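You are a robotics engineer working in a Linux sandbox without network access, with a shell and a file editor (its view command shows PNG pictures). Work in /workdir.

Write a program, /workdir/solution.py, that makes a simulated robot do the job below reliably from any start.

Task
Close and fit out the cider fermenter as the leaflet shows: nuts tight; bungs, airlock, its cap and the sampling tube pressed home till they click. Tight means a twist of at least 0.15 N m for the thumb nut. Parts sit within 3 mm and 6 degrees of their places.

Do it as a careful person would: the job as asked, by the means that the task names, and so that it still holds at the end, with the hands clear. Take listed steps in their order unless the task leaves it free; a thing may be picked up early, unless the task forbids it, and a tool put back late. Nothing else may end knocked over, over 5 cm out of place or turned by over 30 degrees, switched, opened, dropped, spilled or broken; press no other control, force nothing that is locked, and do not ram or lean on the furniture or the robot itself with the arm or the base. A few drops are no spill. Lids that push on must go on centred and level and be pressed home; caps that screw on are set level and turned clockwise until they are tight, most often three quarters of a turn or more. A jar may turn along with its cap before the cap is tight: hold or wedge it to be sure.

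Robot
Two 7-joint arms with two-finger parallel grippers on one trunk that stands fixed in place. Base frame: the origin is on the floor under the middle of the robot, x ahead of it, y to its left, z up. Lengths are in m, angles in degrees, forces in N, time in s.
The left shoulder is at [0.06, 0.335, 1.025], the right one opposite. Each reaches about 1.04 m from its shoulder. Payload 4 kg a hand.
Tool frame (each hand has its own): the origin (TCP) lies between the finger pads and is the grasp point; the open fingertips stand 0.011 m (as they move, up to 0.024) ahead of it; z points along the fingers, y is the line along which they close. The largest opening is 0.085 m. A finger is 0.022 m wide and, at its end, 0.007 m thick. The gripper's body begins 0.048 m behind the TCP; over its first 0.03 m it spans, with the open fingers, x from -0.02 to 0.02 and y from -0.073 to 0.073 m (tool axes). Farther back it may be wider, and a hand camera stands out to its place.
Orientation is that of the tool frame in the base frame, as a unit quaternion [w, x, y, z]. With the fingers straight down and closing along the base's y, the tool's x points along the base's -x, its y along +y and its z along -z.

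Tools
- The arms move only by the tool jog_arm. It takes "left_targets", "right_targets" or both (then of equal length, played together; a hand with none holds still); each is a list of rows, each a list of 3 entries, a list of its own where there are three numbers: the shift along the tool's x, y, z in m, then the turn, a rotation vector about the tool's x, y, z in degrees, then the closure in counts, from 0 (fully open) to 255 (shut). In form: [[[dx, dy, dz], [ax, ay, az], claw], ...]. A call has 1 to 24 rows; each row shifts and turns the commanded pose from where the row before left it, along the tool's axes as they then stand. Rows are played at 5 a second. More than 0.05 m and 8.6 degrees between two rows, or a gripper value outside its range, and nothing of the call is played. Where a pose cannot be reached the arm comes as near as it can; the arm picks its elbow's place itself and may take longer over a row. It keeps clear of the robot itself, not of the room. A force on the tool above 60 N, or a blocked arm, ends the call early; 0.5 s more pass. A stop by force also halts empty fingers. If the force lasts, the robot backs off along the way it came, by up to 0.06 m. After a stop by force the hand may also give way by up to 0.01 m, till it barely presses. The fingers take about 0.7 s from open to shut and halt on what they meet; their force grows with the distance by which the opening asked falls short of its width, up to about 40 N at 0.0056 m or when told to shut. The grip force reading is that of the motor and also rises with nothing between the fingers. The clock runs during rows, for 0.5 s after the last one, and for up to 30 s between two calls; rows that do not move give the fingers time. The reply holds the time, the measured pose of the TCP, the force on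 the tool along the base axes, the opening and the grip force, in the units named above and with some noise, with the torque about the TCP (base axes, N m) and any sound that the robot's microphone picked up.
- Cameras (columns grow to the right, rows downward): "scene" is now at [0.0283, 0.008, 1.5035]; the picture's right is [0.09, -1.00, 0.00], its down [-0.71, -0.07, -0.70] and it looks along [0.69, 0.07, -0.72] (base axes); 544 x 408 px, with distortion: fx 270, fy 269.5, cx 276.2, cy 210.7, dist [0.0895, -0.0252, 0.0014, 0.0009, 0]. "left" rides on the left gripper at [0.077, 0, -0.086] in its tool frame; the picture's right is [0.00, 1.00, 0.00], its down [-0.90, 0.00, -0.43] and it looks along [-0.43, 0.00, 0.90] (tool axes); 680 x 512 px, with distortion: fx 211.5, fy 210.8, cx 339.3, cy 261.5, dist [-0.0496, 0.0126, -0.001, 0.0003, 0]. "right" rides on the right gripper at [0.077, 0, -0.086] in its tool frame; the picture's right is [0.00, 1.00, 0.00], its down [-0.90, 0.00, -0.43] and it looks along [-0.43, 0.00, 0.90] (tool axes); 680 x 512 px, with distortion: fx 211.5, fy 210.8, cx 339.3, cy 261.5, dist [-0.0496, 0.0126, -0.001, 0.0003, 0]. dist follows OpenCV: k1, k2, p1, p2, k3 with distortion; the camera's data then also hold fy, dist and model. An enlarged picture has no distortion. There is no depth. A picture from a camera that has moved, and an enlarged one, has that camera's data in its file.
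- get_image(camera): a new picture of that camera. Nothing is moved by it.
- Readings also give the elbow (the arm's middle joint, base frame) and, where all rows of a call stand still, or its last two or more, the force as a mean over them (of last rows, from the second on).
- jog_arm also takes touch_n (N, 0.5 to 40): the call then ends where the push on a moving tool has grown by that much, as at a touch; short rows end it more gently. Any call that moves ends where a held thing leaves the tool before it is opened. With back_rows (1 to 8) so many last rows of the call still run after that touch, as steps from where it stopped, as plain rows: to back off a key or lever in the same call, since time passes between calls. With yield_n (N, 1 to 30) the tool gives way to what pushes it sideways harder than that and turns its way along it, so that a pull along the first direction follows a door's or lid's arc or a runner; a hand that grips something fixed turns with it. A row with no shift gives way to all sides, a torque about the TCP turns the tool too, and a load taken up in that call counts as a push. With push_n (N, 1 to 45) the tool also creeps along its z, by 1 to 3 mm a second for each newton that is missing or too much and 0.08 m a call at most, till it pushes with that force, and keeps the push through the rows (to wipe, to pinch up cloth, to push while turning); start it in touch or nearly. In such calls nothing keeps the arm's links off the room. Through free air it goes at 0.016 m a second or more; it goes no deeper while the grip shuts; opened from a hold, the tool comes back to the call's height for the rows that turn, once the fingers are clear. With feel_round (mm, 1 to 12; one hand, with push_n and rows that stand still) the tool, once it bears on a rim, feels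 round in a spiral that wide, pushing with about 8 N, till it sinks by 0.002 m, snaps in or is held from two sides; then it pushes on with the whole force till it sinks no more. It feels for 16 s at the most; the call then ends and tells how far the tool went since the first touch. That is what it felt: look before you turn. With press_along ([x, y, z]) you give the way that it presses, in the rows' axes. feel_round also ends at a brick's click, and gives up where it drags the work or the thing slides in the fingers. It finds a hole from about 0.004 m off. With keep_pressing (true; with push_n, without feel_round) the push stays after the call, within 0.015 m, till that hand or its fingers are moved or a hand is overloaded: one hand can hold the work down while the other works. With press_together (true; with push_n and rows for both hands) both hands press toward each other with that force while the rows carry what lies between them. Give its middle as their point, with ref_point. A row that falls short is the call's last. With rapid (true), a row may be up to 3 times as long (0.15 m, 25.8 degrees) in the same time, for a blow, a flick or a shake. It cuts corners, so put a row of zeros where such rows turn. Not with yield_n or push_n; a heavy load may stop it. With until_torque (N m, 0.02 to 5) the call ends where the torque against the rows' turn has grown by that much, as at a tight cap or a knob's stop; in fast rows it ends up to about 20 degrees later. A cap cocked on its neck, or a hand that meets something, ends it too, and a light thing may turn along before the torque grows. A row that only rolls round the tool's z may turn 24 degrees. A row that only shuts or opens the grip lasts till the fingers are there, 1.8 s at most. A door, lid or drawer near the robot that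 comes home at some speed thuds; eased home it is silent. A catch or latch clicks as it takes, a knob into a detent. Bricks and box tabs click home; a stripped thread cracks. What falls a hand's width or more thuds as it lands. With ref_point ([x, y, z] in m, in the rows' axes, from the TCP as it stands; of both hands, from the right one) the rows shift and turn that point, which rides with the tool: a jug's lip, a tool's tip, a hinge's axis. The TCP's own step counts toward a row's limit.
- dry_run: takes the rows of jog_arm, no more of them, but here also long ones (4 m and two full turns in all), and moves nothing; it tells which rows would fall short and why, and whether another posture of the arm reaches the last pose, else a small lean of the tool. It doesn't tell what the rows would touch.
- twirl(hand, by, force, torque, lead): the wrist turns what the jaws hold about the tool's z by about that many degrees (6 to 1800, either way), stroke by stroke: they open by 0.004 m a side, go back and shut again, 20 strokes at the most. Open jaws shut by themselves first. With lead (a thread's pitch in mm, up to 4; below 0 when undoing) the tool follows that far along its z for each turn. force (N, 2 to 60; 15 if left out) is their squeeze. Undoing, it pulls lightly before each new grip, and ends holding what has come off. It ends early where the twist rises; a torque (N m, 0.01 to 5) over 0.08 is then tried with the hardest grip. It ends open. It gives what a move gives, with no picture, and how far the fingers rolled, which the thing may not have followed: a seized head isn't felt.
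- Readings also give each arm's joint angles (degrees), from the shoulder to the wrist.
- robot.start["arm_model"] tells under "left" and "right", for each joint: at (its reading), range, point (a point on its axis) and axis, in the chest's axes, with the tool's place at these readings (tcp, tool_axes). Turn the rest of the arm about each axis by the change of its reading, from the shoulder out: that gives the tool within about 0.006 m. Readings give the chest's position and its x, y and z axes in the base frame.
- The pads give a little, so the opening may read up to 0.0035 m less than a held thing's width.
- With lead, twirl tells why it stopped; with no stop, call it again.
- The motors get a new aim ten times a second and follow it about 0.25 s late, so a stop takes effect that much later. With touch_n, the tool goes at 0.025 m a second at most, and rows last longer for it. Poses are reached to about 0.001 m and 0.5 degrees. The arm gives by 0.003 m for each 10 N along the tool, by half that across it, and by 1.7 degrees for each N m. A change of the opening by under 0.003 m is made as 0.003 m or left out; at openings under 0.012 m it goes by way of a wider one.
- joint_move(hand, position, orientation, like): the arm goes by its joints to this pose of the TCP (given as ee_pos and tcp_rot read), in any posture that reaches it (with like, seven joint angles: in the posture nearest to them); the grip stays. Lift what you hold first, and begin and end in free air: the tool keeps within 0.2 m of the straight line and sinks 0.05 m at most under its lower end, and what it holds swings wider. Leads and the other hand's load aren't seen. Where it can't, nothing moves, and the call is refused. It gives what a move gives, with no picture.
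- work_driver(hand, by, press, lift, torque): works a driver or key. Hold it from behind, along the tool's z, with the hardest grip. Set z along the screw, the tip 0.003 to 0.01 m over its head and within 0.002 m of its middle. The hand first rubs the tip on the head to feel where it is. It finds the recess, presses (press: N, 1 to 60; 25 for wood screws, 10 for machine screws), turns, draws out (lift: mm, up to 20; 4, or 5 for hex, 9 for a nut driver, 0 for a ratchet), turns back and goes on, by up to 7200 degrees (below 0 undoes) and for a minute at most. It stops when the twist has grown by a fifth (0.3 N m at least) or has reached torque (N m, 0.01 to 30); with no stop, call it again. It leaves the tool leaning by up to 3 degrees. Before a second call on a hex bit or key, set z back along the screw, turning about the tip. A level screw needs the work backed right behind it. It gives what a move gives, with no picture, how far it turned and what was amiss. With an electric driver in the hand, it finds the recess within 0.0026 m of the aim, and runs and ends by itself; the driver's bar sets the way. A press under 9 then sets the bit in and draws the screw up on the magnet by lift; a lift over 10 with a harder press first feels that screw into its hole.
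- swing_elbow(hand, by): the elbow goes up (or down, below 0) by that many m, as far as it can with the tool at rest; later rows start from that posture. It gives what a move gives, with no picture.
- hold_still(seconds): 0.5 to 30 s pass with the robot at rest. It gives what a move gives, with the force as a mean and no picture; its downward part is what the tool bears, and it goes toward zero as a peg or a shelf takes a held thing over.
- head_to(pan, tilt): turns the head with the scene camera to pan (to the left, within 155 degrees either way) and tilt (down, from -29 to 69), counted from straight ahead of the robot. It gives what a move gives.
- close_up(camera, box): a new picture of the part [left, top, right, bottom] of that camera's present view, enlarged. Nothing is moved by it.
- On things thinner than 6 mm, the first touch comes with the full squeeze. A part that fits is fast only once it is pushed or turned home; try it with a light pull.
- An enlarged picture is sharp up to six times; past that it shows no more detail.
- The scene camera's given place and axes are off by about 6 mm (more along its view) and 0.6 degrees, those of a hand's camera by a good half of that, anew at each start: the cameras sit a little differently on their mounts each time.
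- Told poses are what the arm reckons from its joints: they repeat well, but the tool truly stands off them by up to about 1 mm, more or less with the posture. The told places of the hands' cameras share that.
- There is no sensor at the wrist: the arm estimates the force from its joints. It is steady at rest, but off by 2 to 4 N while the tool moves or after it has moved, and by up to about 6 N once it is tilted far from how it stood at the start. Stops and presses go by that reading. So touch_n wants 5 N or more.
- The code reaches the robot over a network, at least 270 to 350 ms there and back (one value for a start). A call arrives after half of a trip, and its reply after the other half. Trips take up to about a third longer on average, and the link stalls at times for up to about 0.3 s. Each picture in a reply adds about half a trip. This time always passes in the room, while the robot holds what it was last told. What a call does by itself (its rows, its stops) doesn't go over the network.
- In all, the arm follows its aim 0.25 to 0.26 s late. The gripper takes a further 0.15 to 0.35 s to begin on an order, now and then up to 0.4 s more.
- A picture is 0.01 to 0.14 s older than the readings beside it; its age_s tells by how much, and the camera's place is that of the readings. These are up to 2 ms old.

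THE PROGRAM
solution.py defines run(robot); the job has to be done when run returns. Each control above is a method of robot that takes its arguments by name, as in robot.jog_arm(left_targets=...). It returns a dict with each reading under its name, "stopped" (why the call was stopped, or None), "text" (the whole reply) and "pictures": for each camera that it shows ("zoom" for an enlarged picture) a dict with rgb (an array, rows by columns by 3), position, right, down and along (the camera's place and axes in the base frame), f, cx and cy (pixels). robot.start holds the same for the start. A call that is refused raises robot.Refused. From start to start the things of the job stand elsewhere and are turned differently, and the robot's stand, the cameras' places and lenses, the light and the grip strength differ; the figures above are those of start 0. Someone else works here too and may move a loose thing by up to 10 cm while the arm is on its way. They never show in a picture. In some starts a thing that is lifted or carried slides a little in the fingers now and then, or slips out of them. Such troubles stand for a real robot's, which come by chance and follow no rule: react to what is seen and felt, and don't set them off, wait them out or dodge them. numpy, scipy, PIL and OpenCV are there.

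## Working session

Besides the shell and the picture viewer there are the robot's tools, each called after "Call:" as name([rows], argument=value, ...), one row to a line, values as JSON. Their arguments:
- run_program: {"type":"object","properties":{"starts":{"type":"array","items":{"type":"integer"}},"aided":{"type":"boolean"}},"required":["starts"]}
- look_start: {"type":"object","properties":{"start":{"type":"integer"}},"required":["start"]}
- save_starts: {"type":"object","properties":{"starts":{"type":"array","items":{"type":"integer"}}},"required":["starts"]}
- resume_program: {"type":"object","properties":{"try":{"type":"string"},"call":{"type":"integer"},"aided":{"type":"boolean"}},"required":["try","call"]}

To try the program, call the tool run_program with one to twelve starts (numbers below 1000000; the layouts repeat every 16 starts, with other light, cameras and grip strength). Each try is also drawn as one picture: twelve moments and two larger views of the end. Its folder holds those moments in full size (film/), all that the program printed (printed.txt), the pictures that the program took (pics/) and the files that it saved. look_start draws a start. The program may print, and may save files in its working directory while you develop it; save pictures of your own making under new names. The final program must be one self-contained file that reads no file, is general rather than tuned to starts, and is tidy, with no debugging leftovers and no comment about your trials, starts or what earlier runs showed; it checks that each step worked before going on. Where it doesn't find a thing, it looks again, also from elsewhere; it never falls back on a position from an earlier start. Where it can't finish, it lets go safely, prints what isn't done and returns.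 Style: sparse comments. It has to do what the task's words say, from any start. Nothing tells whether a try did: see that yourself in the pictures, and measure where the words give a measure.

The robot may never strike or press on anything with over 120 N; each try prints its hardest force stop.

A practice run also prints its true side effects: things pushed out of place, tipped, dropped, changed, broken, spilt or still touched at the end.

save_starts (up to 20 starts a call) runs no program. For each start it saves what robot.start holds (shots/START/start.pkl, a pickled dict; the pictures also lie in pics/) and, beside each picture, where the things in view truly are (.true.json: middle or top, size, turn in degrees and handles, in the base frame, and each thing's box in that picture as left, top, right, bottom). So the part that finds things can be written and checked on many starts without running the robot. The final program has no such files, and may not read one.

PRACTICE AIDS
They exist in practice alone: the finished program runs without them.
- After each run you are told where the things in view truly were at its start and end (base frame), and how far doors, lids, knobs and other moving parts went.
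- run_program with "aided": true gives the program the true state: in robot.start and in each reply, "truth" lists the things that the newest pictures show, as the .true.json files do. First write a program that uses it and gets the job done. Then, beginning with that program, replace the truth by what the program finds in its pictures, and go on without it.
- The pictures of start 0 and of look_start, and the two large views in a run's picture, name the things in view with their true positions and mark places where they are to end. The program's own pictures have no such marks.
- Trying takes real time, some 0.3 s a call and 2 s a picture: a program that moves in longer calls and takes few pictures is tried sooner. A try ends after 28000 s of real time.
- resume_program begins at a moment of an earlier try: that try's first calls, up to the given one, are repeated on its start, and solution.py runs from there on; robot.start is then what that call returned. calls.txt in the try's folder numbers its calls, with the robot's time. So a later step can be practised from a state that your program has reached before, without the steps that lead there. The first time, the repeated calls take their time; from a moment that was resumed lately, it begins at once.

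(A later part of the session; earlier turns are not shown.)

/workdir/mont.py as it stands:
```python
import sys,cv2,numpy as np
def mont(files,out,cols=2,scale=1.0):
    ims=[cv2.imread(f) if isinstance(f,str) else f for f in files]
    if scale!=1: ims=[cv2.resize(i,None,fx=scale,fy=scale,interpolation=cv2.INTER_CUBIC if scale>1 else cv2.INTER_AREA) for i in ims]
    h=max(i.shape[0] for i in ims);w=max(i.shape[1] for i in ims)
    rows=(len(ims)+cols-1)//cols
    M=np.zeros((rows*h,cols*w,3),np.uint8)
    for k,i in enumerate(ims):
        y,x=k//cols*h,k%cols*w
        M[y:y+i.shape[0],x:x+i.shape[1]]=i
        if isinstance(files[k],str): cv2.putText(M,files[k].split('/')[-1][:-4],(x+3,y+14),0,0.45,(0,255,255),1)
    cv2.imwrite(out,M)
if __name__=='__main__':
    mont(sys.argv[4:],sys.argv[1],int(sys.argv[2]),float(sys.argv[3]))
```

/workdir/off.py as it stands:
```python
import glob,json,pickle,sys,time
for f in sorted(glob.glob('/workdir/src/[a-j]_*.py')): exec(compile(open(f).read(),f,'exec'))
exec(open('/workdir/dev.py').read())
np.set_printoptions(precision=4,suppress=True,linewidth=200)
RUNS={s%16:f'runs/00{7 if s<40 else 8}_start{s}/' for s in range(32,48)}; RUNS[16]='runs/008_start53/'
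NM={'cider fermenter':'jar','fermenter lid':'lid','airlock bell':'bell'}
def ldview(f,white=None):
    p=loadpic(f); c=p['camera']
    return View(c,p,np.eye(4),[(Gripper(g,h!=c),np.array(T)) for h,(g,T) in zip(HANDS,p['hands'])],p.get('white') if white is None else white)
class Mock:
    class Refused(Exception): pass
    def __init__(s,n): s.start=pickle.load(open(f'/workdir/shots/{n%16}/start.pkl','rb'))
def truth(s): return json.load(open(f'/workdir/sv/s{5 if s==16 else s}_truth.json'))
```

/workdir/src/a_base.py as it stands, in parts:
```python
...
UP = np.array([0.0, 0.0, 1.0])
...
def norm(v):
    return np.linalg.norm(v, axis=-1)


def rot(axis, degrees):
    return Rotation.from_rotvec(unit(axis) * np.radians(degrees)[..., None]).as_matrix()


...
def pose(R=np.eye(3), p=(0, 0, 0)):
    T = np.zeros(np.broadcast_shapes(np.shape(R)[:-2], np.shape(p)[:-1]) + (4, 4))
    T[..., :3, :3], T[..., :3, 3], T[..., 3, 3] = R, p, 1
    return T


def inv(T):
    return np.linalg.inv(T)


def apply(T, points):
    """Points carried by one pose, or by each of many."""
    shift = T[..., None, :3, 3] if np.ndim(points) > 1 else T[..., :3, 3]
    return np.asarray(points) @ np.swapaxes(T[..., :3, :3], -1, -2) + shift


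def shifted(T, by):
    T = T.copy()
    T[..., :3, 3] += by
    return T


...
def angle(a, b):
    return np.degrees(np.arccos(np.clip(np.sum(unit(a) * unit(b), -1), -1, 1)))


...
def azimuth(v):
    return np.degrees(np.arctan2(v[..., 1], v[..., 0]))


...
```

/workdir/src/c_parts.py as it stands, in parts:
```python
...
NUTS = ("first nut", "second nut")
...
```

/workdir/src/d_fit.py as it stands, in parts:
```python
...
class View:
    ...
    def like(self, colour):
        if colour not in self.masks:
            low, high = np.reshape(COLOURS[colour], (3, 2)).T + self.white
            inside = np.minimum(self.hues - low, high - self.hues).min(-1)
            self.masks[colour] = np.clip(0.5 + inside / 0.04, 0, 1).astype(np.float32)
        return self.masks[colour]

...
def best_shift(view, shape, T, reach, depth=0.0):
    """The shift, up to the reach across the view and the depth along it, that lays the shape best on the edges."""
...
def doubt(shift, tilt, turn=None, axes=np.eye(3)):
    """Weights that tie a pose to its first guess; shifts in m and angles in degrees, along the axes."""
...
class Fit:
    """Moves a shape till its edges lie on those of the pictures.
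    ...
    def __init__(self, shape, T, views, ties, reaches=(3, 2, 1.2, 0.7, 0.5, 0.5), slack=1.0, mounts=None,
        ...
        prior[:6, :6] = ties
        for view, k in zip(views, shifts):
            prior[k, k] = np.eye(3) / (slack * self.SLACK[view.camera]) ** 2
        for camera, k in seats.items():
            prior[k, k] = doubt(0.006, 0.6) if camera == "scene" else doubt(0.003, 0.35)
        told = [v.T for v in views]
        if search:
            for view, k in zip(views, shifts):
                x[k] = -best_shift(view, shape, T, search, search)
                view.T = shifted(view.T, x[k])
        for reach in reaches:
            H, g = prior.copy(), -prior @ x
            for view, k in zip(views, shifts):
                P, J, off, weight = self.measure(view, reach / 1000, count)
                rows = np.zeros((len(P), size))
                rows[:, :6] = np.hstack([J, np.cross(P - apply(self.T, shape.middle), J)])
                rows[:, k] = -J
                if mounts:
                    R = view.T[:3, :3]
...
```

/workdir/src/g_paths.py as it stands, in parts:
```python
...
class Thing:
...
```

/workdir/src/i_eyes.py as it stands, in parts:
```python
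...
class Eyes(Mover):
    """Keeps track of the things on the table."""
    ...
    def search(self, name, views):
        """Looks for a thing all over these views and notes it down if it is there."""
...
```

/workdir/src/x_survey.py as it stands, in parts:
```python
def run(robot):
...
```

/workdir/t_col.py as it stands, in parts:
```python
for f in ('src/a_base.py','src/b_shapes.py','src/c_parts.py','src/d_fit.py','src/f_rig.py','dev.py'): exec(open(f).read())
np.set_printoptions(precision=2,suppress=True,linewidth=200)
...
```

```bash
cd /workdir && cat src/i_eyes.py src/x_log.py src/x_survey.py dev.py t_cal.py; cat /tmp/all.txt | head -50
```

```text
# ---------------------------------------------------------------- knowing where things are

class Eyes(Mover):
    """Keeps track of the things on the table."""

    BOARDS = ("lid board", "airlock board")

    def __init__(self, robot):
        super().__init__(robot)
        self.shapes, self.fitted = make_shapes(), []
        self.table = 0.74

    def floor(self, P):
        """The height of the table or of a board under these points."""
        level = np.full(P.shape[:-1], self.table)
        for name in self.BOARDS:
            if name in self.things:
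                level[np.all(np.abs(apply(inv(self.things[name].T), P)[..., :2]) < BOARD_HALF + 0.002, -1)] = self.table + BOARD
        return level

    def supports(self, name):
        def on_table(P):
            return (P[:, 0] > 0.4) & (P[:, 0] < 1.1) & (np.abs(P[:, 1]) < 0.8)

        if name in self.BOARDS:
            return [(self.table, on_table)]
        if name == "lid":
            return [(self.table + level, on_table) for level in (0.022, 0.005)]
        found = [(self.table, lambda P: on_table(P) & (self.floor(P) == self.table)),
                 (self.table + BOARD, lambda P: self.floor(P) > self.table)]
        jar = self.things["jar"].T[:3, 3]
        top = LID_LEVEL + PORT_TOP if "lid" in self.fitted else SEAT
        return found + [(self.table + top, lambda P: norm((P - jar)[:, :2]) < 0.09)] * (name not in self.BOARDS and bool(self.fitted))

    def screen(self, views, *without):
        """Tells the views what may hide the things that are looked for."""
        others = [(t.shape, t.T) for name, t in self.things.items() if name not in without + self.BOARDS]
        for view in views:
            view.screens = view.hands + others

    def showing(self, views, shape, T, count=4):
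        """The views that show most of a shape at that pose."""
        points = apply(T, shape.skin(0.004))
        points = points[::len(points) // 40 + 1]
        shares = np.array([view.shows(points).mean() for view in views])
        return [views[k] for k in np.argsort(-shares, kind="stable")[:count] if shares[k] > 0.25]

    def rate(self, fit):
        """Adds how well the colours agree, and an overall merit, to a fit."""
        scores = np.array([np.hstack(agreement(view, fit.shape, fit.T[None], 0.002, True)[1:]) for view in fit.views])
        fit.colour = scores[:, 0].sum() / max(scores[:, 1].sum(), 0.3)
        fit.merit = fit.share * min(fit.colour + 0.15, 1)
        return fit

    def try_pose(self, name, T, views, reach=0.006):
        shape = self.shapes[name]
        views = self.showing(views, shape, T, 4 if shape.round else 6)
        if views:
            T = home_in(shape, T, views, reach)
            ties = doubt(0.005, 15, 0.1, T[:3, :3]) if shape.round else doubt(0.005, 0.1 if name != "lid" else 2, 3)
            return self.rate(Fit(shape, T, views, ties, reaches=(2, 1.5, 1, 0.7)))

    def is_free(self, name, fit):
        """A find has to rest on something, and be no other thing."""
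        points = apply(fit.T, fit.shape.skin(0.004))
        if not -0.005 < points[:, 2].min() - self.table < (0.2 if self.fitted else 0.03):
            return False
        place = apply(fit.T, fit.shape.main.middle)
        return all(norm(apply(t.T, t.shape.main.middle) - place) > 0.6 * min(t.shape.main.radius, fit.shape.main.radius) + 0.003
                   for other, t in self.things.items() if other != name and t.shape.round == fit.shape.round)

    def search(self, name, views):
        """Looks for a thing all over these views and notes it down if it is there."""
        shape = self.shapes[name]
        self.things.pop(name, None)
        self.screen(views)
        found = []
        for view in views:
            taken = view.covered([(s, T) for s, T in view.screens if s is not self.shapes["seal ring"]])
            found += guesses(view, shape, self.supports(name), taken)
        poses = distinct(shape, found, 9)
        if name in self.BOARDS:
            poses = [T @ pose(rot(UP, a)) for T in poses[:4] for a in (0, 90, 180, 270)]
        fits = [self.try_pose(name, T, views) for T in poses]
        fits = [f for f in fits if f and f.merit > 0.3 and self.is_free(name, f)]
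        if fits:
            best = max(fits, key=lambda f: f.merit)
            alike = [f for f in fits if f.merit > 0.75 * best.merit and norm(apply(f.T, shape.middle) - apply(best.T, shape.middle)) < shape.radius]
            best = max(alike, key=lambda f: (f.share - 0.25) * np.mean(f.lengths))
            self.things[name] = Thing(name, shape, best.T)
            return best

    def find_jar(self):
        shape = self.shapes["jar"]
        for camera, y in (("scene", 0.0), ("scene", 0.3), ("scene", -0.3), ("left", 0.1), ("right", -0.1)):
            view = self.picture(camera, [0.7, y, self.table + SEAT], 0.25)
            if view is None:
                continue
            bright = view.hues[view.hues[..., 2] > np.percentile(view.hues[..., 2], 40)]
            warmth = bright[:, 0] + bright[:, 1]
            view.white = self.whites[camera] = np.median(bright[warmth < np.percentile(warmth, 4)], 0)
            levels = [(self.table + dz, lambda P: P[:, 0] > 0.4) for dz in (0, -0.04, 0.04)]
            poses = [home_in(shape, T, [view], 0.008) for T in distinct(shape, guesses(view, shape, levels, view.covered(view.hands)), 6)]
            fits = [Fit(shape, T, [view], doubt(0.02, 0.7, 5), (6, 4, 3, 2), slack=10, search=0.015) for T in poses]
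            if not fits:
                continue
            best = max(fits, key=lambda f: f.share)
            rough = view.T @ inv(best.poses[0]) @ best.T
            close = self.picture(camera, apply(rough, UP * SEAT), 0.12)
            starts = [rough @ pose(rot(UP, a)) for a in (0, -4, 4, -8, 8, 90, 180, 270)]
            fit = max((Fit(shape, T, [close], doubt(0.02, 0.7, 5), (4, 3, 2, 1.2, 0.7), slack=10, search=0.02) for T in starts),
                      key=lambda f: f.share)
            if fit.share > 0.5:
                place = apply(close.T @ inv(fit.poses[0]) @ fit.T, UP * SEAT) - UP * SEAT
                self.things["jar"] = Thing("jar", shape, pose(rot(UP, azimuth(fit.T[:3, 0])), place))
                self.table = place[2]
                return
        raise Trouble("the jar was not found")

    def calibrate(self):
        """Finds the jar, the table and the seats of the hands' cameras from several views of the jar's top."""
        jar, views = self.things["jar"], []
        top = apply(jar.T, UP * SEAT)
        for hand in HANDS:
            for towards, slant, distance in ((10, 35, 0.27), (0, 5, 0.24), (-70, 35, 0.3)):
                self.look(hand, top, sight([towards * SIDE[hand]], [slant]), [distance, distance + 0.04], 0.09)
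                views.append(self.picture(hand, top, 0.1))
        for reach in (0.025, 0.01):
            tries = [(dict(self.mounts), jar.T @ pose(rot(UP, a))) for a in (0, -3.5, 3.5)]
            tries = [(Fit(jar.shape, T, views, doubt(0.015, 0.05, 3), (4, 3, 2, 1.5, 1, 0.7, 0.5, 0.5), mounts=mounts, search=reach), mounts)
                     for mounts, T in tries]
            fit, mounts = max(tries, key=lambda t: t[0].share)
            jar.T = fit.T
            if min(fit.shares) > 0.6:
                break
        if np.median(fit.shares) < 0.45:
            raise Trouble("the hands' cameras do not make out the jar")
        self.mounts, self.table = mounts, fit.T[2, 3]
        seat = apply(jar.T, 0.055 * heading(np.arange(0, 360, 10.0)) + UP * SEAT)
        for hand in HANDS:
            self.whites[hand] = np.median([sample(v.hues, v.project(seat)[None])[0] for v in fit.keep().views if v.camera == hand], (0, 1))
        return fit

    def sweep(self, x, y, radius=0.19, turn=0):
        """Two views of a patch of the table, from either side."""
        centre, views = np.array([x, y, self.table + 0.01]), []
        hand = "left" if y > 0 else "right"
        hand = OTHER[hand] if self.held[hand] else hand
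        sides = sorted((-65 + turn, 65 + turn), key=lambda a: -sight(a, 25) @ (centre - self.tool(hand)[:3, 3]))
        for towards in sides:
            lines = sight(towards + np.array([0, -25, 25, 0]), np.array([25, 25, 25, 35]))
            try:
                self.look(hand, centre, lines, [2.1 * radius, 2.4 * radius], radius, np.array([0, 0.3, 0.3, 0.3]))
            except Trouble:
                continue
            views.append(self.picture(hand, centre, radius))
        return views

    def sweep_table(self, turn=0):
        patches = ((0.62, 0.14), (0.85, 0.14), (0.82, 0.42), (0.62, 0.44))
        return [view for side in (-1, 1) for x, y in patches for view in self.sweep(x, y * side, turn=turn)]

import json, os, time
np.set_printoptions(precision=4, suppress=True, linewidth=200)
_call=Rig.call
def _logged(self,name,**kw):
    n=self.__dict__['ncall']=self.__dict__.get('ncall',0)+1
    try: r=_call(self,name,**kw)
    except self.robot.Refused as e:
        self.ncall-=1
        open('log.txt','a').write(f'REFUSED {name} {e}\n'); raise
    with open('log.txt','a') as f:
        h=kw.get('hand') or ('left' if 'left_targets' in kw else 'right' if 'right_targets' in kw else None)
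        o={k:(np.round(v,3).tolist() if not isinstance(v,(str,bool)) else v) for k,v in kw.items() if not k.endswith('_targets') and k not in('hand','orientation')}
        s=f'#{n} {name} {h or ""} {o}'
        if h and 'time' in r:
            s+=f" rows={len(kw.get(h+'_targets',[]))} t={r['time']} p={r[h+'_ee_pos']} q={np.round(r[h+'_joint angles']).astype(int).tolist()} F={r[h+'_wrist_force']} M={r[h+'_wrist_torque']} gap={r[h+'_finger_gap']} gf={r[h+'_grip_force']}"
            s+=' | '+' ; '.join(l for l in r['text'].split('\n') if not l.startswith(('left_','right_','time','chest','head pan','left joints','right joints','truth')))
        f.write(s+'\n')
    if 'truth' in r: self.truth=r['truth']
    return r
Rig.call=_logged
def save_view(name,v):
    cv2.imwrite(name+'.png',v.rgb[:,:,::-1])
    json.dump(dict(position=v.eye.tolist(),right=v.T[:3,0].tolist(),down=v.T[:3,1].tolist(),along=v.T[:3,2].tolist(),f=v.f,cx=v.centre[0],cy=v.centre[1],camera=v.camera,
       hands=[[float(2*(s.centres[0,1]-s.halves[0,1])),T.tolist()] for s,T in v.hands],white=None if v.white is None else list(map(float,v.white))),open(name+'.json','w'))
def run(robot):
    g=Eyes(robot)
    for h in HANDS: g.park(h)
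    _p=g.picture; n=[0]
    def pic(*a,**k):
        v=_p(*a,**k)
        if v: save_view(f'v{n[0]:02d}',v); n[0]+=1
        return v
    g.picture=pic
    t=time.process_time(); g.find_jar(); print('jar',g.things['jar'].T[:3,3],azimuth(g.things['jar'].T[:3,0]),n,time.process_time()-t)
    f=g.calibrate(); print('cal',f.T[:3,3],azimuth(f.T[:3,0]),np.round(f.shares,2))
    first=n[0]; V=g.sweep_table()
    import pickle; pickle.dump(dict(first=first,n=n[0],jar=f.T,table=g.table,mounts=g.mounts,whites=g.whites),open('state.pkl','wb'))
    for h in HANDS: g.park(h)
import json,glob,pickle,sys,time
import numpy as np,cv2
from mont import mont
def loadpic(f):
    f=f[:-4] if f.endswith('.png') else f
    d={k:(np.array(v) if isinstance(v,list) and k!='hands' else v) for k,v in json.load(open(f+'.json')).items()}
    d['rgb']=cv2.imread(f+'.png')[:,:,::-1].copy()
    return d
def backp(d,uv,z):
    uv=np.atleast_2d(uv).astype(float)
    r=(uv[:,:1]-d['cx'])/d['f']*d['right']+(uv[:,1:]-d['cy'])/d['f']*d['down']+d['along']
    return d['position']+r*((z-d['position'][2])/r[:,2:])
def draw(view,items,scale=1.0,count=400):
    im=cv2.resize(view.rgb[:,:,::-1],None,fx=scale,fy=scale,interpolation=cv2.INTER_CUBIC)
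    for it in items:
        shape,T=it[:2]
        P,uv,n,l=outline(view,shape,T,count)
        for u,v in (uv+0.5)*scale-0.5: cv2.circle(im,(int(u*16),int(v*16)),10,it[2] if len(it)>2 else (255,0,255),-1,cv2.LINE_AA,4)
    return im
def shapefit(build,par,sets,free,iters=4,reach=(1.0,0.7,0.5,0.4)):
    """sets: list of [T,views]; refines free entries of par"""
    for it in range(iters):
        sh=build(par); H=np.eye(len(free))/1.0**2; g=np.zeros(len(free))
        vs=[build({**par,k:par[k]+0.02}) for k in free]
        for S in sets:
            T,views=S[:2]
            f=Fit(sh,T,views,S[2] if len(S)>2 else doubt(0.01,5),reaches=(reach[it],)*2,count=300,slack=2).keep(); S[0]=T=f.T
            Hs=np.zeros((len(free)+6+3*len(views),)*2); gs=np.zeros(len(Hs)); n=len(free)
            Hs[n:n+6,n:n+6]=S[2] if len(S)>2 else doubt(0.01,5)
            for k,(v,Tv) in enumerate(zip(views,f.poses)):
                T0=v.T; v.T=Tv
                eye=apply(inv(T),v.eye); sp=max(sh.radius*6/300,2.5*v.pixel(T[:3,3]))
                raw=lambda s:np.vstack([p.edges(eye,sp)[0] for p in s.pieces])
                p0=raw(sh); P,J,off,w=f.measure(v,reach[it]/1000,300)
                if len(P):
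                    from scipy.spatial import cKDTree
                    sp=max(sh.radius*6/300,2.5*v.pixel(apply(T,sh.middle))); p0=raw(sh)
                    idx=cKDTree(apply(T,p0)).query(P)[1]
                    rows=np.zeros((len(P),len(Hs)))
                    for j,s in enumerate(vs):
                        p1=raw(s)
                        if len(p1)==len(p0): rows[:,j]=np.sum(J*((p1-p0)[idx]@T[:3,:3].T),1)/0.02
                    rows[:,n:n+6]=np.hstack([J,np.cross(P-apply(T,sh.middle),J)]); rows[:,n+6+3*k:n+9+3*k]=-J
                    Hs+=rows.T@(rows*w[:,None]); gs+=rows.T@(off*w)
                Hs[n+6+3*k:n+9+3*k,n+6+3*k:n+9+3*k]+=np.eye(3)/(2*Fit.SLACK[v.camera])**2
                v.T=T0
            K=Hs[:n,n:]@np.linalg.inv(Hs[n:,n:]); H+=Hs[:n,:n]-K@Hs[n:,:n]; g+=gs[:n]-K@gs[n:]
        d=np.linalg.solve(H,g)
        for k,x in zip(free,d): par[k]+=x
    sd=np.sqrt(np.diag(np.linalg.inv(H)))
    print(' '.join(f'{k}={par[k]:.2f}({s:.2f})' for k,s in zip(free,sd)))
    return par
exec(open('off.py').read())
JAR=make_jar(); s=16
d=RUNS[s]; V=[ldview(d+f'v{k:02d}') for k in range(2,8)]
T=pose(rot(UP,-91.65),[0.6454,0.1169,0.7407]); ims=[]
for v in V:
    sh=best_shift(v,JAR,T,0.025,0.025); f=Fit(JAR,shifted(T,sh),[v],doubt(0.01,0.7,2),(4,3,2,1.5,1,0.7))
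    print(sh*1000@v.T[:3,:3],round(f.share,2),(f.T[:3,3]-T[:3,3])*1000@v.T[:3,:3],azimuth(f.T[:3,0]))
    sh=best_shift(v,JAR,shifted(T,sh),0.008,0.008)+sh; f=Fit(JAR,shifted(T,sh),[v],doubt(0.01,0.7,2),(3,2,1.5,1,0.7))
    print('    ',sh*1000@v.T[:3,:3],round(f.share,2),(f.T[:3,3]-T[:3,3])*1000@v.T[:3,:3],azimuth(f.T[:3,0]))
--- 0
  cider fermenter    [0.728, 0.057, 0.828] [0.194, 0.164, 0.175] -101.0 0 [0.74, 0.915] {}
  seal ring          [0.881, -0.321, 0.752] [0.12, 0.12, 0.009] -46.0 8 [0.738, 0.767] {}
  fermenter lid      [0.805, 0.382, 0.771] [0.194, 0.159, 0.019] -90.0 0 [0.762, 0.781] {}
  airlock bell       [0.708, -0.318, 0.767] [0.019, 0.019, 0.034] 42.0 0 [0.75, 0.784] {}
  thermometer        [0.69, -0.217, 0.761] [0.038, 0.038, 0.116] 20.0 81 [0.729, 0.794] {}
  thumb nut          [0.729, 0.204, 0.749] [0.027, 0.027, 0.018] 153.0 0 [0.74, 0.758] {}
  thumb nut          [0.567, 0.232, 0.749] [0.027, 0.027, 0.018] 67.0 0 [0.74, 0.758] {}
  red bung           [0.666, 0.488, 0.764] [0.03, 0.03, 0.027] -90.0 0 [0.751, 0.778] {}
  blue bung          [0.666, 0.436, 0.764] [0.026, 0.026, 0.027] -90.0 0 [0.751, 0.778] {}
  yellow bung        [0.668, 0.533, 0.753] [0.023, 0.023, 0.027] 108.0 0 [0.74, 0.767] {}
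  airlock body       [0.584, 0.055, 0.756] [0.032, 0.032, 0.074] -51.0 90 [0.74, 0.772] {}
  airlock cap        [0.728, -0.395, 0.76] [0.039, 0.039, 0.024] -177.0 27 [0.738, 0.781] {}
  sampling tube      [0.714, -0.154, 0.81] [0.016, 0.016, 0.12] -76.0 0 [0.75, 0.87] {}
--- 1
  cider fermenter    [0.692, 0.041, 0.828] [0.194, 0.164, 0.175] -86.0 0 [0.74, 0.915] {}
  seal ring          [0.81, -0.364, 0.754] [0.12, 0.12, 0.009] -129.0 0 [0.75, 0.759] {}
  fermenter lid      [0.762, 0.312, 0.771] [0.194, 0.159, 0.019] -100.0 0 [0.762, 0.781] {}
  airlock bell       [0.593, -0.381, 0.767] [0.019, 0.019, 0.034] 160.0 0 [0.75, 0.784] {}
  thermometer        [0.805, -0.183, 0.756] [0.038, 0.038, 0.116] 105.0 86 [0.733, 0.779] {}
  thumb nut          [0.515, 0.223, 0.749] [0.027, 0.027, 0.018] -151.0 0 [0.74, 0.758] {}
  thumb nut          [0.543, -0.048, 0.749] [0.027, 0.027, 0.018] 94.0 0 [0.74, 0.758] {}
  red bung           [0.644, 0.441, 0.764] [0.03, 0.03, 0.027] -100.0 0 [0.751, 0.778] {}
  blue bung          [0.635, 0.39, 0.764] [0.026, 0.026, 0.027] -100.0 0 [0.751, 0.778] {}
  yellow bung        [0.63, 0.486, 0.753] [0.023, 0.023, 0.027] 0.0 0 [0.74, 0.767] {}
  airlock body       [0.68, -0.164, 0.766] [0.032, 0.032, 0.074] -63.0 90 [0.747, 0.785] {}
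  airlock cap        [0.656, -0.347, 0.762] [0.039, 0.039, 0.024] 173.0 0 [0.75, 0.774] {}
  sampling tube      [0.726, -0.209, 0.81] [0.016, 0.016, 0.12] -100.0 0 [0.75, 0.87] {}
  airlock board      [0.709, -0.303, 0.78] [0.27, 0.28, 0.08] -100.0 0 [0.74, 0.82] {}
--- 2
  cider fermenter    [0.68, -0.015, 0.828] [0.194, 0.164, 0.175] -76.0 0 [0.74, 0.915] {}
  seal ring          [0.814, -0.378, 0.754] [0.12, 0.12, 0.009] -31.0 0 [0.75, 0.759] {}
  fermenter lid      [0.751, 0.336, 0.771] [0.194, 0.159, 0.019] -87.0 0 [0.762, 0.781] {}
  airlock bell       [0.632, -0.346, 0.767] [0.019, 0.019, 0.034] -174.0 0 [0.75, 0.784] {}
  thermometer        [0.904, -0.285, 0.798] [0.038, 0.038, 0.116] -151.0 180 [0.74, 0.856] {}
  thumb nut          [0.516, 0.272, 0.749] [0.027, 0.027, 0.018] -58.0 0 [0.74, 0.758] {}
  thumb nut          [0.574, 0.154, 0.749] [0.027, 0.027, 0.018] 80.0 0 [0.74, 0.758] {}
  red bung           [0.607, 0.433, 0.764] [0.03, 0.03, 0.027] -87.0 0 [0.751, 0.778] {}
  blue bung          [0.61, 0.381, 0.764] [0.026, 0.026, 0.027] -87.0 0 [0.751, 0.778] {}
  yellow bung        [0.698, 0.48, 0.753] [0.023, 0.023, 0.027] -133.0 0 [0.74, 0.767] {}
  airlock body       [0.835, -0.253, 0.763] [0.032, 0.032, 0.074] -31.0 107 [0.734, 0.793] {}
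  airlock cap        [0.56, -0.347, 0.762] [0.039, 0.039, 0.024] -54.0 0 [0.75, 0.774] {}
  sampling tube      [0.686, -0.199, 0.81] [0.016, 0.016, 0.12] -91.0 0 [0.75, 0.87] {}
--- 3
  cider fermenter    [0.665, 0.078, 0.828] [0.194, 0.164, 0.175] -84.0 0 [0.74, 0.915] {}
  seal ring          [0.812, -0.285, 0.754] [0.12, 0.12, 0.009] 66.0 9 [0.736, 0.772] {}
  fermenter lid      [0.744, 0.375, 0.771] [0.194, 0.159, 0.019] -90.0 0 [0.762, 0.781] {}
  airlock bell       [0.624, -0.249, 0.767] [0.019, 0.019, 0.034] -110.0 0 [0.75, 0.784] {}
  thermometer        [0.727, -0.146, 0.756] [0.038, 0.038, 0.116] -162.0 86 [0.733, 0.779] {}
  thumb nut          [0.815, 0.202, 0.749] [0.027, 0.027, 0.018] 143.0 0 [0.74, 0.758] {}
```

View /workdir/start0/pics/000_scene.png

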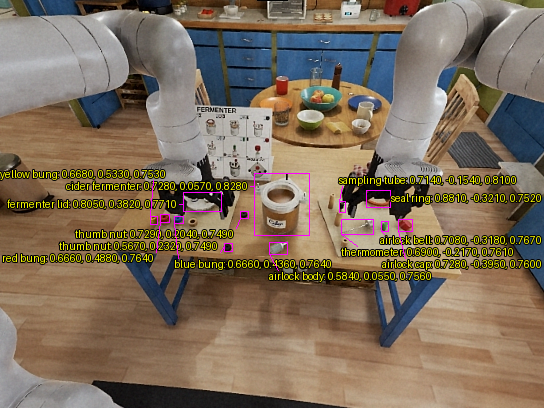

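```bash
cd /workdir && python3 - <<'E'
exec(open('off.py').read())
print(json.dumps(truth(0))[:900])
import os
print(os.listdir(RUNS[0]))
print(open(RUNS[0]+'printed.txt').read()[:1500])
E
ls runs/007_start32/film | head -20; tail -5 runs/007_start32/log.txt | cut -c1-500
```

```text
[{"name": "cider fermenter", "centre": [0.728, 0.057, 0.828], "size": [0.194, 0.164, 0.175], "yaw": -101.0, "tilt": 0, "foot_top_z": [0.74, 0.915]}, {"name": "seal ring", "centre": [0.881, -0.321, 0.752], "size": [0.12, 0.12, 0.009], "yaw": -46.0, "tilt": 8, "foot_top_z": [0.738, 0.767]}, {"name": "fermenter lid", "centre": [0.805, 0.382, 0.771], "size": [0.194, 0.159, 0.019], "yaw": -90.0, "tilt": 0, "foot_top_z": [0.762, 0.781]}, {"name": "airlock bell", "centre": [0.708, -0.318, 0.767], "size": [0.019, 0.019, 0.034], "yaw": 42.0, "tilt": 0, "foot_top_z": [0.75, 0.784]}, {"name": "thermometer", "centre": [0.69, -0.217, 0.761], "size": [0.038, 0.038, 0.116], "yaw": 20.0, "tilt": 81, "foot_top_z": [0.729, 0.794]}, {"name": "thumb nut", "centre": [0.729, 0.204, 0.749], "size": [0.027, 0.027, 0.018], "yaw": 153.0, "tilt": 0, "foot_top_z": [0.74, 0.758]}, {"name": "thumb nut", "centre": [0.
['v01.png', 'state.pkl', 'v18.json', 'v13.json', 'v19.png', 'log.txt', 'film', 'v22.json', 'v02.json', 'v19.json', 'v04.json', 'v12.png', 'calls.txt', 'v01.json', 'v08.json', 'v18.png', 'solution.py', 'v05.json', 'v14.json', 'v23.png', 'v00.png', 'v06.png', 'v22.png', 'v14.png', 'v08.png', 'v13.png', 'v21.json', 'v21.png', 'v16.json', 'v20.png', 'v23.json', 'v00.json', 'v12.json', 'v11.json', 'v17.json', 'v04.png', 'v03.json', 'v20.json', 'v03.png', 'v02.png', 'v10.png', 'v11.png', 'printed.txt', 'v09.png', 'v10.json', 'v09.json', 'v15.json', 'v05.png', 'pics', 'v17.png', 'v07.json', 'v06.json', 'v07.png',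 'v16.png', 'v15.png', 'film.png']
jar [0.7225 0.0635 0.7298] -101.22464598784762 [2] 17.044301811
cal [0.7169 0.0615 0.7388] -100.74219733111909 [0.68 0.79 0.72 0.69 0.77 0.66] {'scene': array([0.0499, 0.0887, 5.1705], dtype=float32), 'right': array([0.0392, 0.1046, 5.3543], dtype=float32), 'left': array([0.0477, 0.0885, 5.2117], dtype=float32)}
139.8 20.742368347

00_0s.png
01_18s.png
02_23s.png
03_46s.png
04_58s.png
05_74s.png
06_80s.png
07_94s.png
08_109s.png
09_124s.png
10_131s.png
11_140s.png
#51 close_up  {'camera': 'left', 'box': [198, 87, 479, 299]}
#52 joint_move left {'position': [0.507, 0.351, 1.024], 'like': [-27.382, 15.539, -50.237, 104.544, 41.728, 61.945, -13.369]} rows=0 t=131.0 p=[0.507, 0.3511, 1.0236] q=[-25, 17, -48, 103, 42, 62, -13] F=[-2.0, 0.0, 0.8] M=[-0.07, -0.25, -0.01] gap=0.0851 gf=0.1 | 
#53 close_up  {'camera': 'left', 'box': [198, 87, 479, 299]}
#54 joint_move left {'position': [0.5, 0.52, 1.099], 'like': [-100.453, 21.912, -81.13, 98.911, -0.285, 49.516, 40.595]} rows=0 t=135.6 p=[0.5001, 0.5201, 1.0988] q=[-97, 23, -77, 97, 1, 50, 40] F=[0.1, -1.7, -0.2] M=[-0.19, -0.14, 0.2] gap=0.0851 gf=0.1 | 
#55 joint_move right {'position': [0.5, -0.52, 1.099], 'like': [-100.47, 21.911, -81.146, 98.904, -0.285, 49.53, 40.595]} rows=0 t=139.8 p=[0.4998, -0.52, 1.0987] q=[-97, 24, -78, 97, 1, 50, 41] F=[1.9, 0.8, 1.1] M=[-0.03, 0.42, 0.18] gap=0.0851 gf=0.1 | 
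```

```bash
cd /workdir && python3 - <<'E'
import re
s=open('src/d_fit.py').read()
s=s.replace("""                x[k] = -best_shift(view, shape, T, search, search)
                view.T = shifted(view.T, x[k])
""","""                for reach in (search, search / 3):
                    x[k] -= best_shift(view, shape, shifted(T, -x[k]), reach, reach)
                view.T = shifted(view.T, x[k])
""")
open('src/d_fit.py','w').write(s)
s=open('src/i_eyes.py').read()
old=s[s.index("        for reach in (0.025, 0.01):"):s.index("        if np.median(fit.shares) < 0.45")]
new='''        return self.seat_cameras(views)

    def seat_cameras(self, views):
        jar = self.things["jar"]
        for reach in (0.025, 0.012, 0.006):
            tries = [(dict(self.mounts), jar.T @ pose(rot(UP, a))) for a in (0, -3.5, 3.5)]
            tries = [(Fit(jar.shape, T, views, doubt(0.015, 0.05, 3), (4, 3, 2, 1.5, 1, 0.7, 0.5, 0.5), mounts=mounts, search=reach), mounts)
                     for mounts, T in tries]
            fit, mounts = max(tries, key=lambda t: t[0].share)
            jar.T = fit.T
            if min(fit.shares) > 0.6:
                break
'''
s=s.replace(old,new)
open('src/i_eyes.py','w').write(s)
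E
cat > t_cal.py <<'E'
exec(open('off.py').read())
import re
for s in range(17):
    d=RUNS[s]; V=[ldview(d+f'v{k:02d}') for k in range(2,8)]
    l=open(d+'printed.txt').read().split('\n')[0]
    m=[float(x) for x in re.findall(r'-?\d+\.\d*',l)]
    g=Eyes(Mock(5 if s==16 else s)); g.things['jar']=Thing('jar',g.shapes['jar'],pose(rot(UP,m[3]),m[:3]))
    t=time.process_time(); f=g.seat_cameras(V)
    tr=truth(s)[0]; R=rot(UP,tr['yaw']); c=np.array(tr['centre'])-0.012*R[:,1]; c[2]=0.74
    print(s,(f.T[:3,3]-c)*1000,round(azimuth(f.T[:3,0])-tr['yaw'],1),np.round(f.shares,2),round(time.process_time()-t,1))
    st=pickle.load(open(d+'state.pkl','rb')); st['jar2']=f.T; st['mounts2']=g.mounts; st['whites2']=g.whites; pickle.dump(st,open(d+'state.pkl','wb'))
E
OMP_NUM_THREADS=1 python3 t_cal.py
```

```text
0 [ 0.788   2.1932 -1.2424] 0.3 [0.68 0.79 0.72 0.69 0.77 0.66] 5.0
1 [-0.4086  0.4821  0.2102] -0.3 [0.73 0.78 0.76 0.73 0.78 0.7 ] 4.7
2 [-0.0709 -0.5496  0.1651] 0.3 [0.72 0.78 0.76 0.74 0.77 0.74] 4.9
3 [-0.1318  0.4877  0.1849] 0.5 [0.69 0.78 0.73 0.68 0.73 0.65] 4.9
4 [-0.3938 -0.2098  0.6943] 0.4 [0.71 0.77 0.76 0.71 0.76 0.7 ] 5.0
5 [-0.224   0.5349  0.491 ] 0.3 [0.72 0.78 0.73 0.71 0.76 0.71] 5.0
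6 [0.2111 0.845  0.3224] 0.4 [0.71 0.79 0.7  0.72 0.79 0.67] 4.8
7 [0.2307 1.0121 0.6294] 0.2 [0.67 0.77 0.68 0.69 0.76 0.68] 4.8
8 [ 0.0051 -0.2233  0.3362] -0.4 [0.71 0.8  0.73 0.71 0.77 0.7 ] 5.0
9 [ 0.4995 -0.1608  0.1361] 0.3 [0.73 0.77 0.76 0.73 0.76 0.66] 5.3
10 [-0.4918  0.9018  0.5797] 0.2 [0.69 0.75 0.73 0.7  0.73 0.67] 5.1
11 [-0.8404  0.1983  1.6737] -0.2 [0.72 0.77 0.76 0.72 0.75 0.7 ] 4.7
12 [ 0.9483  1.3064 -1.3103] 0.1 [0.71 0.81 0.75 0.76 0.8  0.68] 4.7
13 [ 0.6997 -0.5992 -0.1003] -0.2 [0.69 0.79 0.76 0.71 0.78 0.67] 4.8
14 [ 0.8731 -0.2213  0.4808] -0.0 [0.69 0.78 0.71 0.64 0.74 0.59] 14.4
15 [-0.065   0.4252  0.2773] 0.3 [0.67 0.76 0.7  0.73 0.78 0.69] 4.9
16 [ 0.8132 -0.0257  1.4657] 0.3 [0.65 0.75 0.68 0.7  0.74 0.67] 4.9
```

```bash
cd /workdir && cat >> off.py <<'E'
def survey(s):
    d=RUNS[s]; st=pickle.load(open(d+'state.pkl','rb'))
    g=Eyes(Mock(5 if s==16 else s)); g.things['jar']=Thing('jar',g.shapes['jar'],st['jar2']); g.table=st['jar2'][2,3]
    V=[ldview(d+f'v{k:02d}') for k in range(st['first'],st['n'])]
    for v in V:
        v.T=v.T@inv(st['mounts'][v.camera])@st['mounts2'][v.camera]; v.white=st['whites2'][v.camera]
    return g,V
def against(s,name,T,shape):
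    tn={v:k for k,v in NM.items()}.get(name,name); tn='thumb nut' if name in NUTS else tn
    c=[t for t in truth(s) if t['name']==tn]
    if not c: return 'no truth'
    mid=apply(T,shape.middle); t=min(c,key=lambda t:norm(mid-t['centre']))
    e=(mid-t['centre'])*1000; tilt=angle(T[:3,2],UP)
    bad=norm(e)>4 or abs(tilt-t['tilt'])>10
    return f"err {e.round(1)} tilt {tilt:.0f}/{t['tilt']}"+('' if shape.round else f" yaw {azimuth(T[:3,0]):.0f}/{t['yaw']}")+('  <<<<<<<<' if bad else '')
E
cat > t_search.py <<'E'
exec(open('off.py').read())
order=["lid board","airlock board","lid","seal ring","airlock cap","red bung","blue bung","yellow bung","bell","sampling tube",*NUTS,"airlock body","thermometer"]
for s in map(int,sys.argv[1:]):
    g,V=survey(s); print('---',s)
    for name in order:
        t=time.process_time(); f=g.search(name,V)
        print(f'{name:14s} {time.process_time()-t:5.1f}s', 'NOT FOUND <<<<<<<<' if f is None else f'share {f.share:.2f} col {f.colour:.2f} '+against(s,name,f.T,f.shape),flush=True)
E
OMP_NUM_THREADS=1 timeout 550 python3 t_search.py 0
```

```text
--- 0
lid board       20.5s share 0.64 col 0.51 no truth
airlock board   19.1s share 0.56 col 0.70 no truth
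lid             29.3s NOT FOUND <<<<<<<<
seal ring        1.2s share 0.56 col 0.56 err [ 3.3 -0.1 -1.5] tilt 6/8
airlock cap     17.3s share 0.71 col 0.85 err [ 2.3 -0.1 -3.1] tilt 28/27
red bung        16.6s share 0.71 col 0.78 err [ 0.3  2.  -0.8] tilt 3/0
blue bung       17.4s share 0.68 col 0.81 err [-0.5  2.8 -0.6] tilt 5/0
yellow bung      5.7s share 0.61 col 0.92 err [ 0.1  2.  -0.3] tilt 1/0
bell             3.7s share 0.54 col 0.67 err [ 1.6  1.  -4. ] tilt 177/0  <<<<<<<<
sampling tube   14.7s NOT FOUND <<<<<<<<
first nut       15.0s share 0.78 col 0.62 err [ 1.   1.9 -2.4] tilt 1/0
second nut      13.5s share 0.69 col 0.57 err [ 0.7  2.  -1.7] tilt 5/0
airlock body    20.5s share 0.67 col 0.65 err [ 1.3  1.2 -1.4] tilt 90/90
thermometer    225.2s NOT FOUND <<<<<<<<
```

```bash
cd /workdir && d=runs/007_start32; python3 mont.py /tmp/m.png 4 0.5 $d/v08.png $d/v09.png $d/v10.png $d/v11.png $d/v12.png $d/v13.png $d/v14.png $d/v15.png $d/v16.png $d/v17.png $d/v18.png $d/v19.png $d/v20.png $d/v21.png $d/v22.png $d/v23.png; python3 -c "
import cv2;print(cv2.imread('/tmp/m.png').shape, cv2.imread('$d/v08.png').shape)"
```

```text
(1024, 1360, 3) (513, 680, 3)
```

View /tmp/m.png

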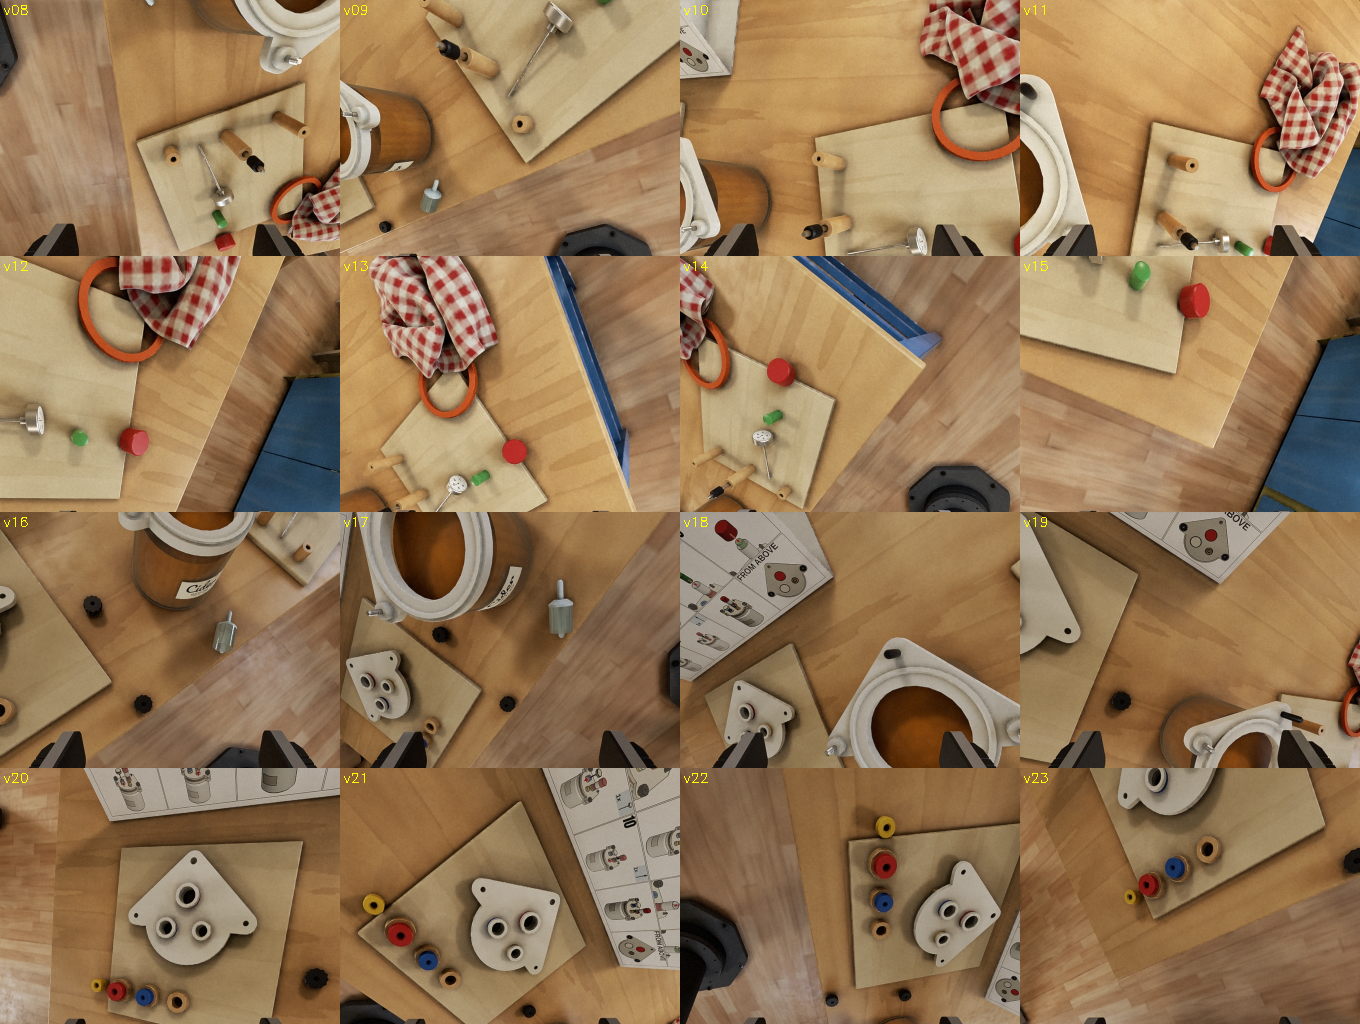

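```bash
cd /workdir && cat > t_prof.py <<'E'
exec(open('off.py').read())
import cProfile,pstats
g,V=survey(0)
for n in ("airlock cap",): g.search(n,V)
cProfile.run('g.search("red bung",V)','/tmp/prof')
pstats.Stats('/tmp/prof').sort_stats('cumtime').print_stats(22)
E
OMP_NUM_THREADS=1 python3 t_prof.py | cut -c1-150 | tail -28
python3 - <<'E'
exec(open('/workdir/off.py').read().replace("from mont","#"))
g,V=survey(0)
pal=dict(red=(0,0,255),orange=(0,128,255),yellow=(0,255,255),green=(0,255,0),blue=(255,0,0),black=(90,0,90),grey=(255,255,0),white=(255,255,255))
ims=[]
for v in [V[k] for k in (1,4,6,8,10,12,13,14)]:
    im=(v.rgb[:,:,::-1]*0.35).astype(np.uint8)
    im[v.like('metal')>0.5]=(160,160,160)
    for c,p in pal.items(): im[v.like(c)>0.5]=p
    ims.append(cv2.resize(im,(340,256),interpolation=cv2.INTER_AREA))
cv2.imwrite('/tmp/m.png',np.vstack([np.hstack(ims[:4]),np.hstack(ims[4:])]))
E
```

```text
   Ordered by: cumulative time
   List reduced from 274 to 22 due to restriction <22>

   ncalls  tottime  percall  cumtime  percall filename:lineno(function)
        1    0.000    0.000   24.399   24.399 {built-in method builtins.exec}
        1    0.001    0.001   24.399   24.399 <string>:1(<module>)
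        1    0.001    0.001   24.398   24.398 /workdir/src/i_eyes.py:74(search)
     1198    1.662    0.001   22.296    0.019 /workdir/src/e_find.py:5(agreement)
       16    0.149    0.009   21.186    1.324 /workdir/src/e_find.py:41(guesses)
    54690    7.427    0.000    7.427    0.000 {method 'reduce' of 'numpy.ufunc' objects}
     6502    5.915    0.001    5.923    0.001 /workdir/src/d_fit.py:45(project)
     3368    1.453    0.000    5.473    0.002 /workdir/src/d_fit.py:88(framed)
    45990    2.836    0.000    2.953    0.000 /workdir/src/a_base.py:50(apply)
        9    0.000    0.000    2.769    0.308 /workdir/src/i_eyes.py:57(try_pose)
     2936    0.039    0.000    2.054    0.001 /workdir/src/d_fit.py:20(sample)
     2936    1.821    0.001    1.821    0.001 {remap}
        9    0.030    0.003    1.730    0.192 /workdir/src/e_find.py:76(home_in)
      972    0.046    0.000    0.836    0.001 /workdir/src/d_fit.py:91(shows)
        9    0.009    0.001    0.828    0.092 /workdir/src/d_fit.py:173(__init__)
      289    0.010    0.000    0.726    0.003 /workdir/src/b_shapes.py:145(edges)
      180    0.012    0.000    0.682    0.004 /workdir/src/d_fit.py:99(outline)
     1198    0.029    0.000    0.678    0.001 /workdir/src/b_shapes.py:164(sketch)
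```

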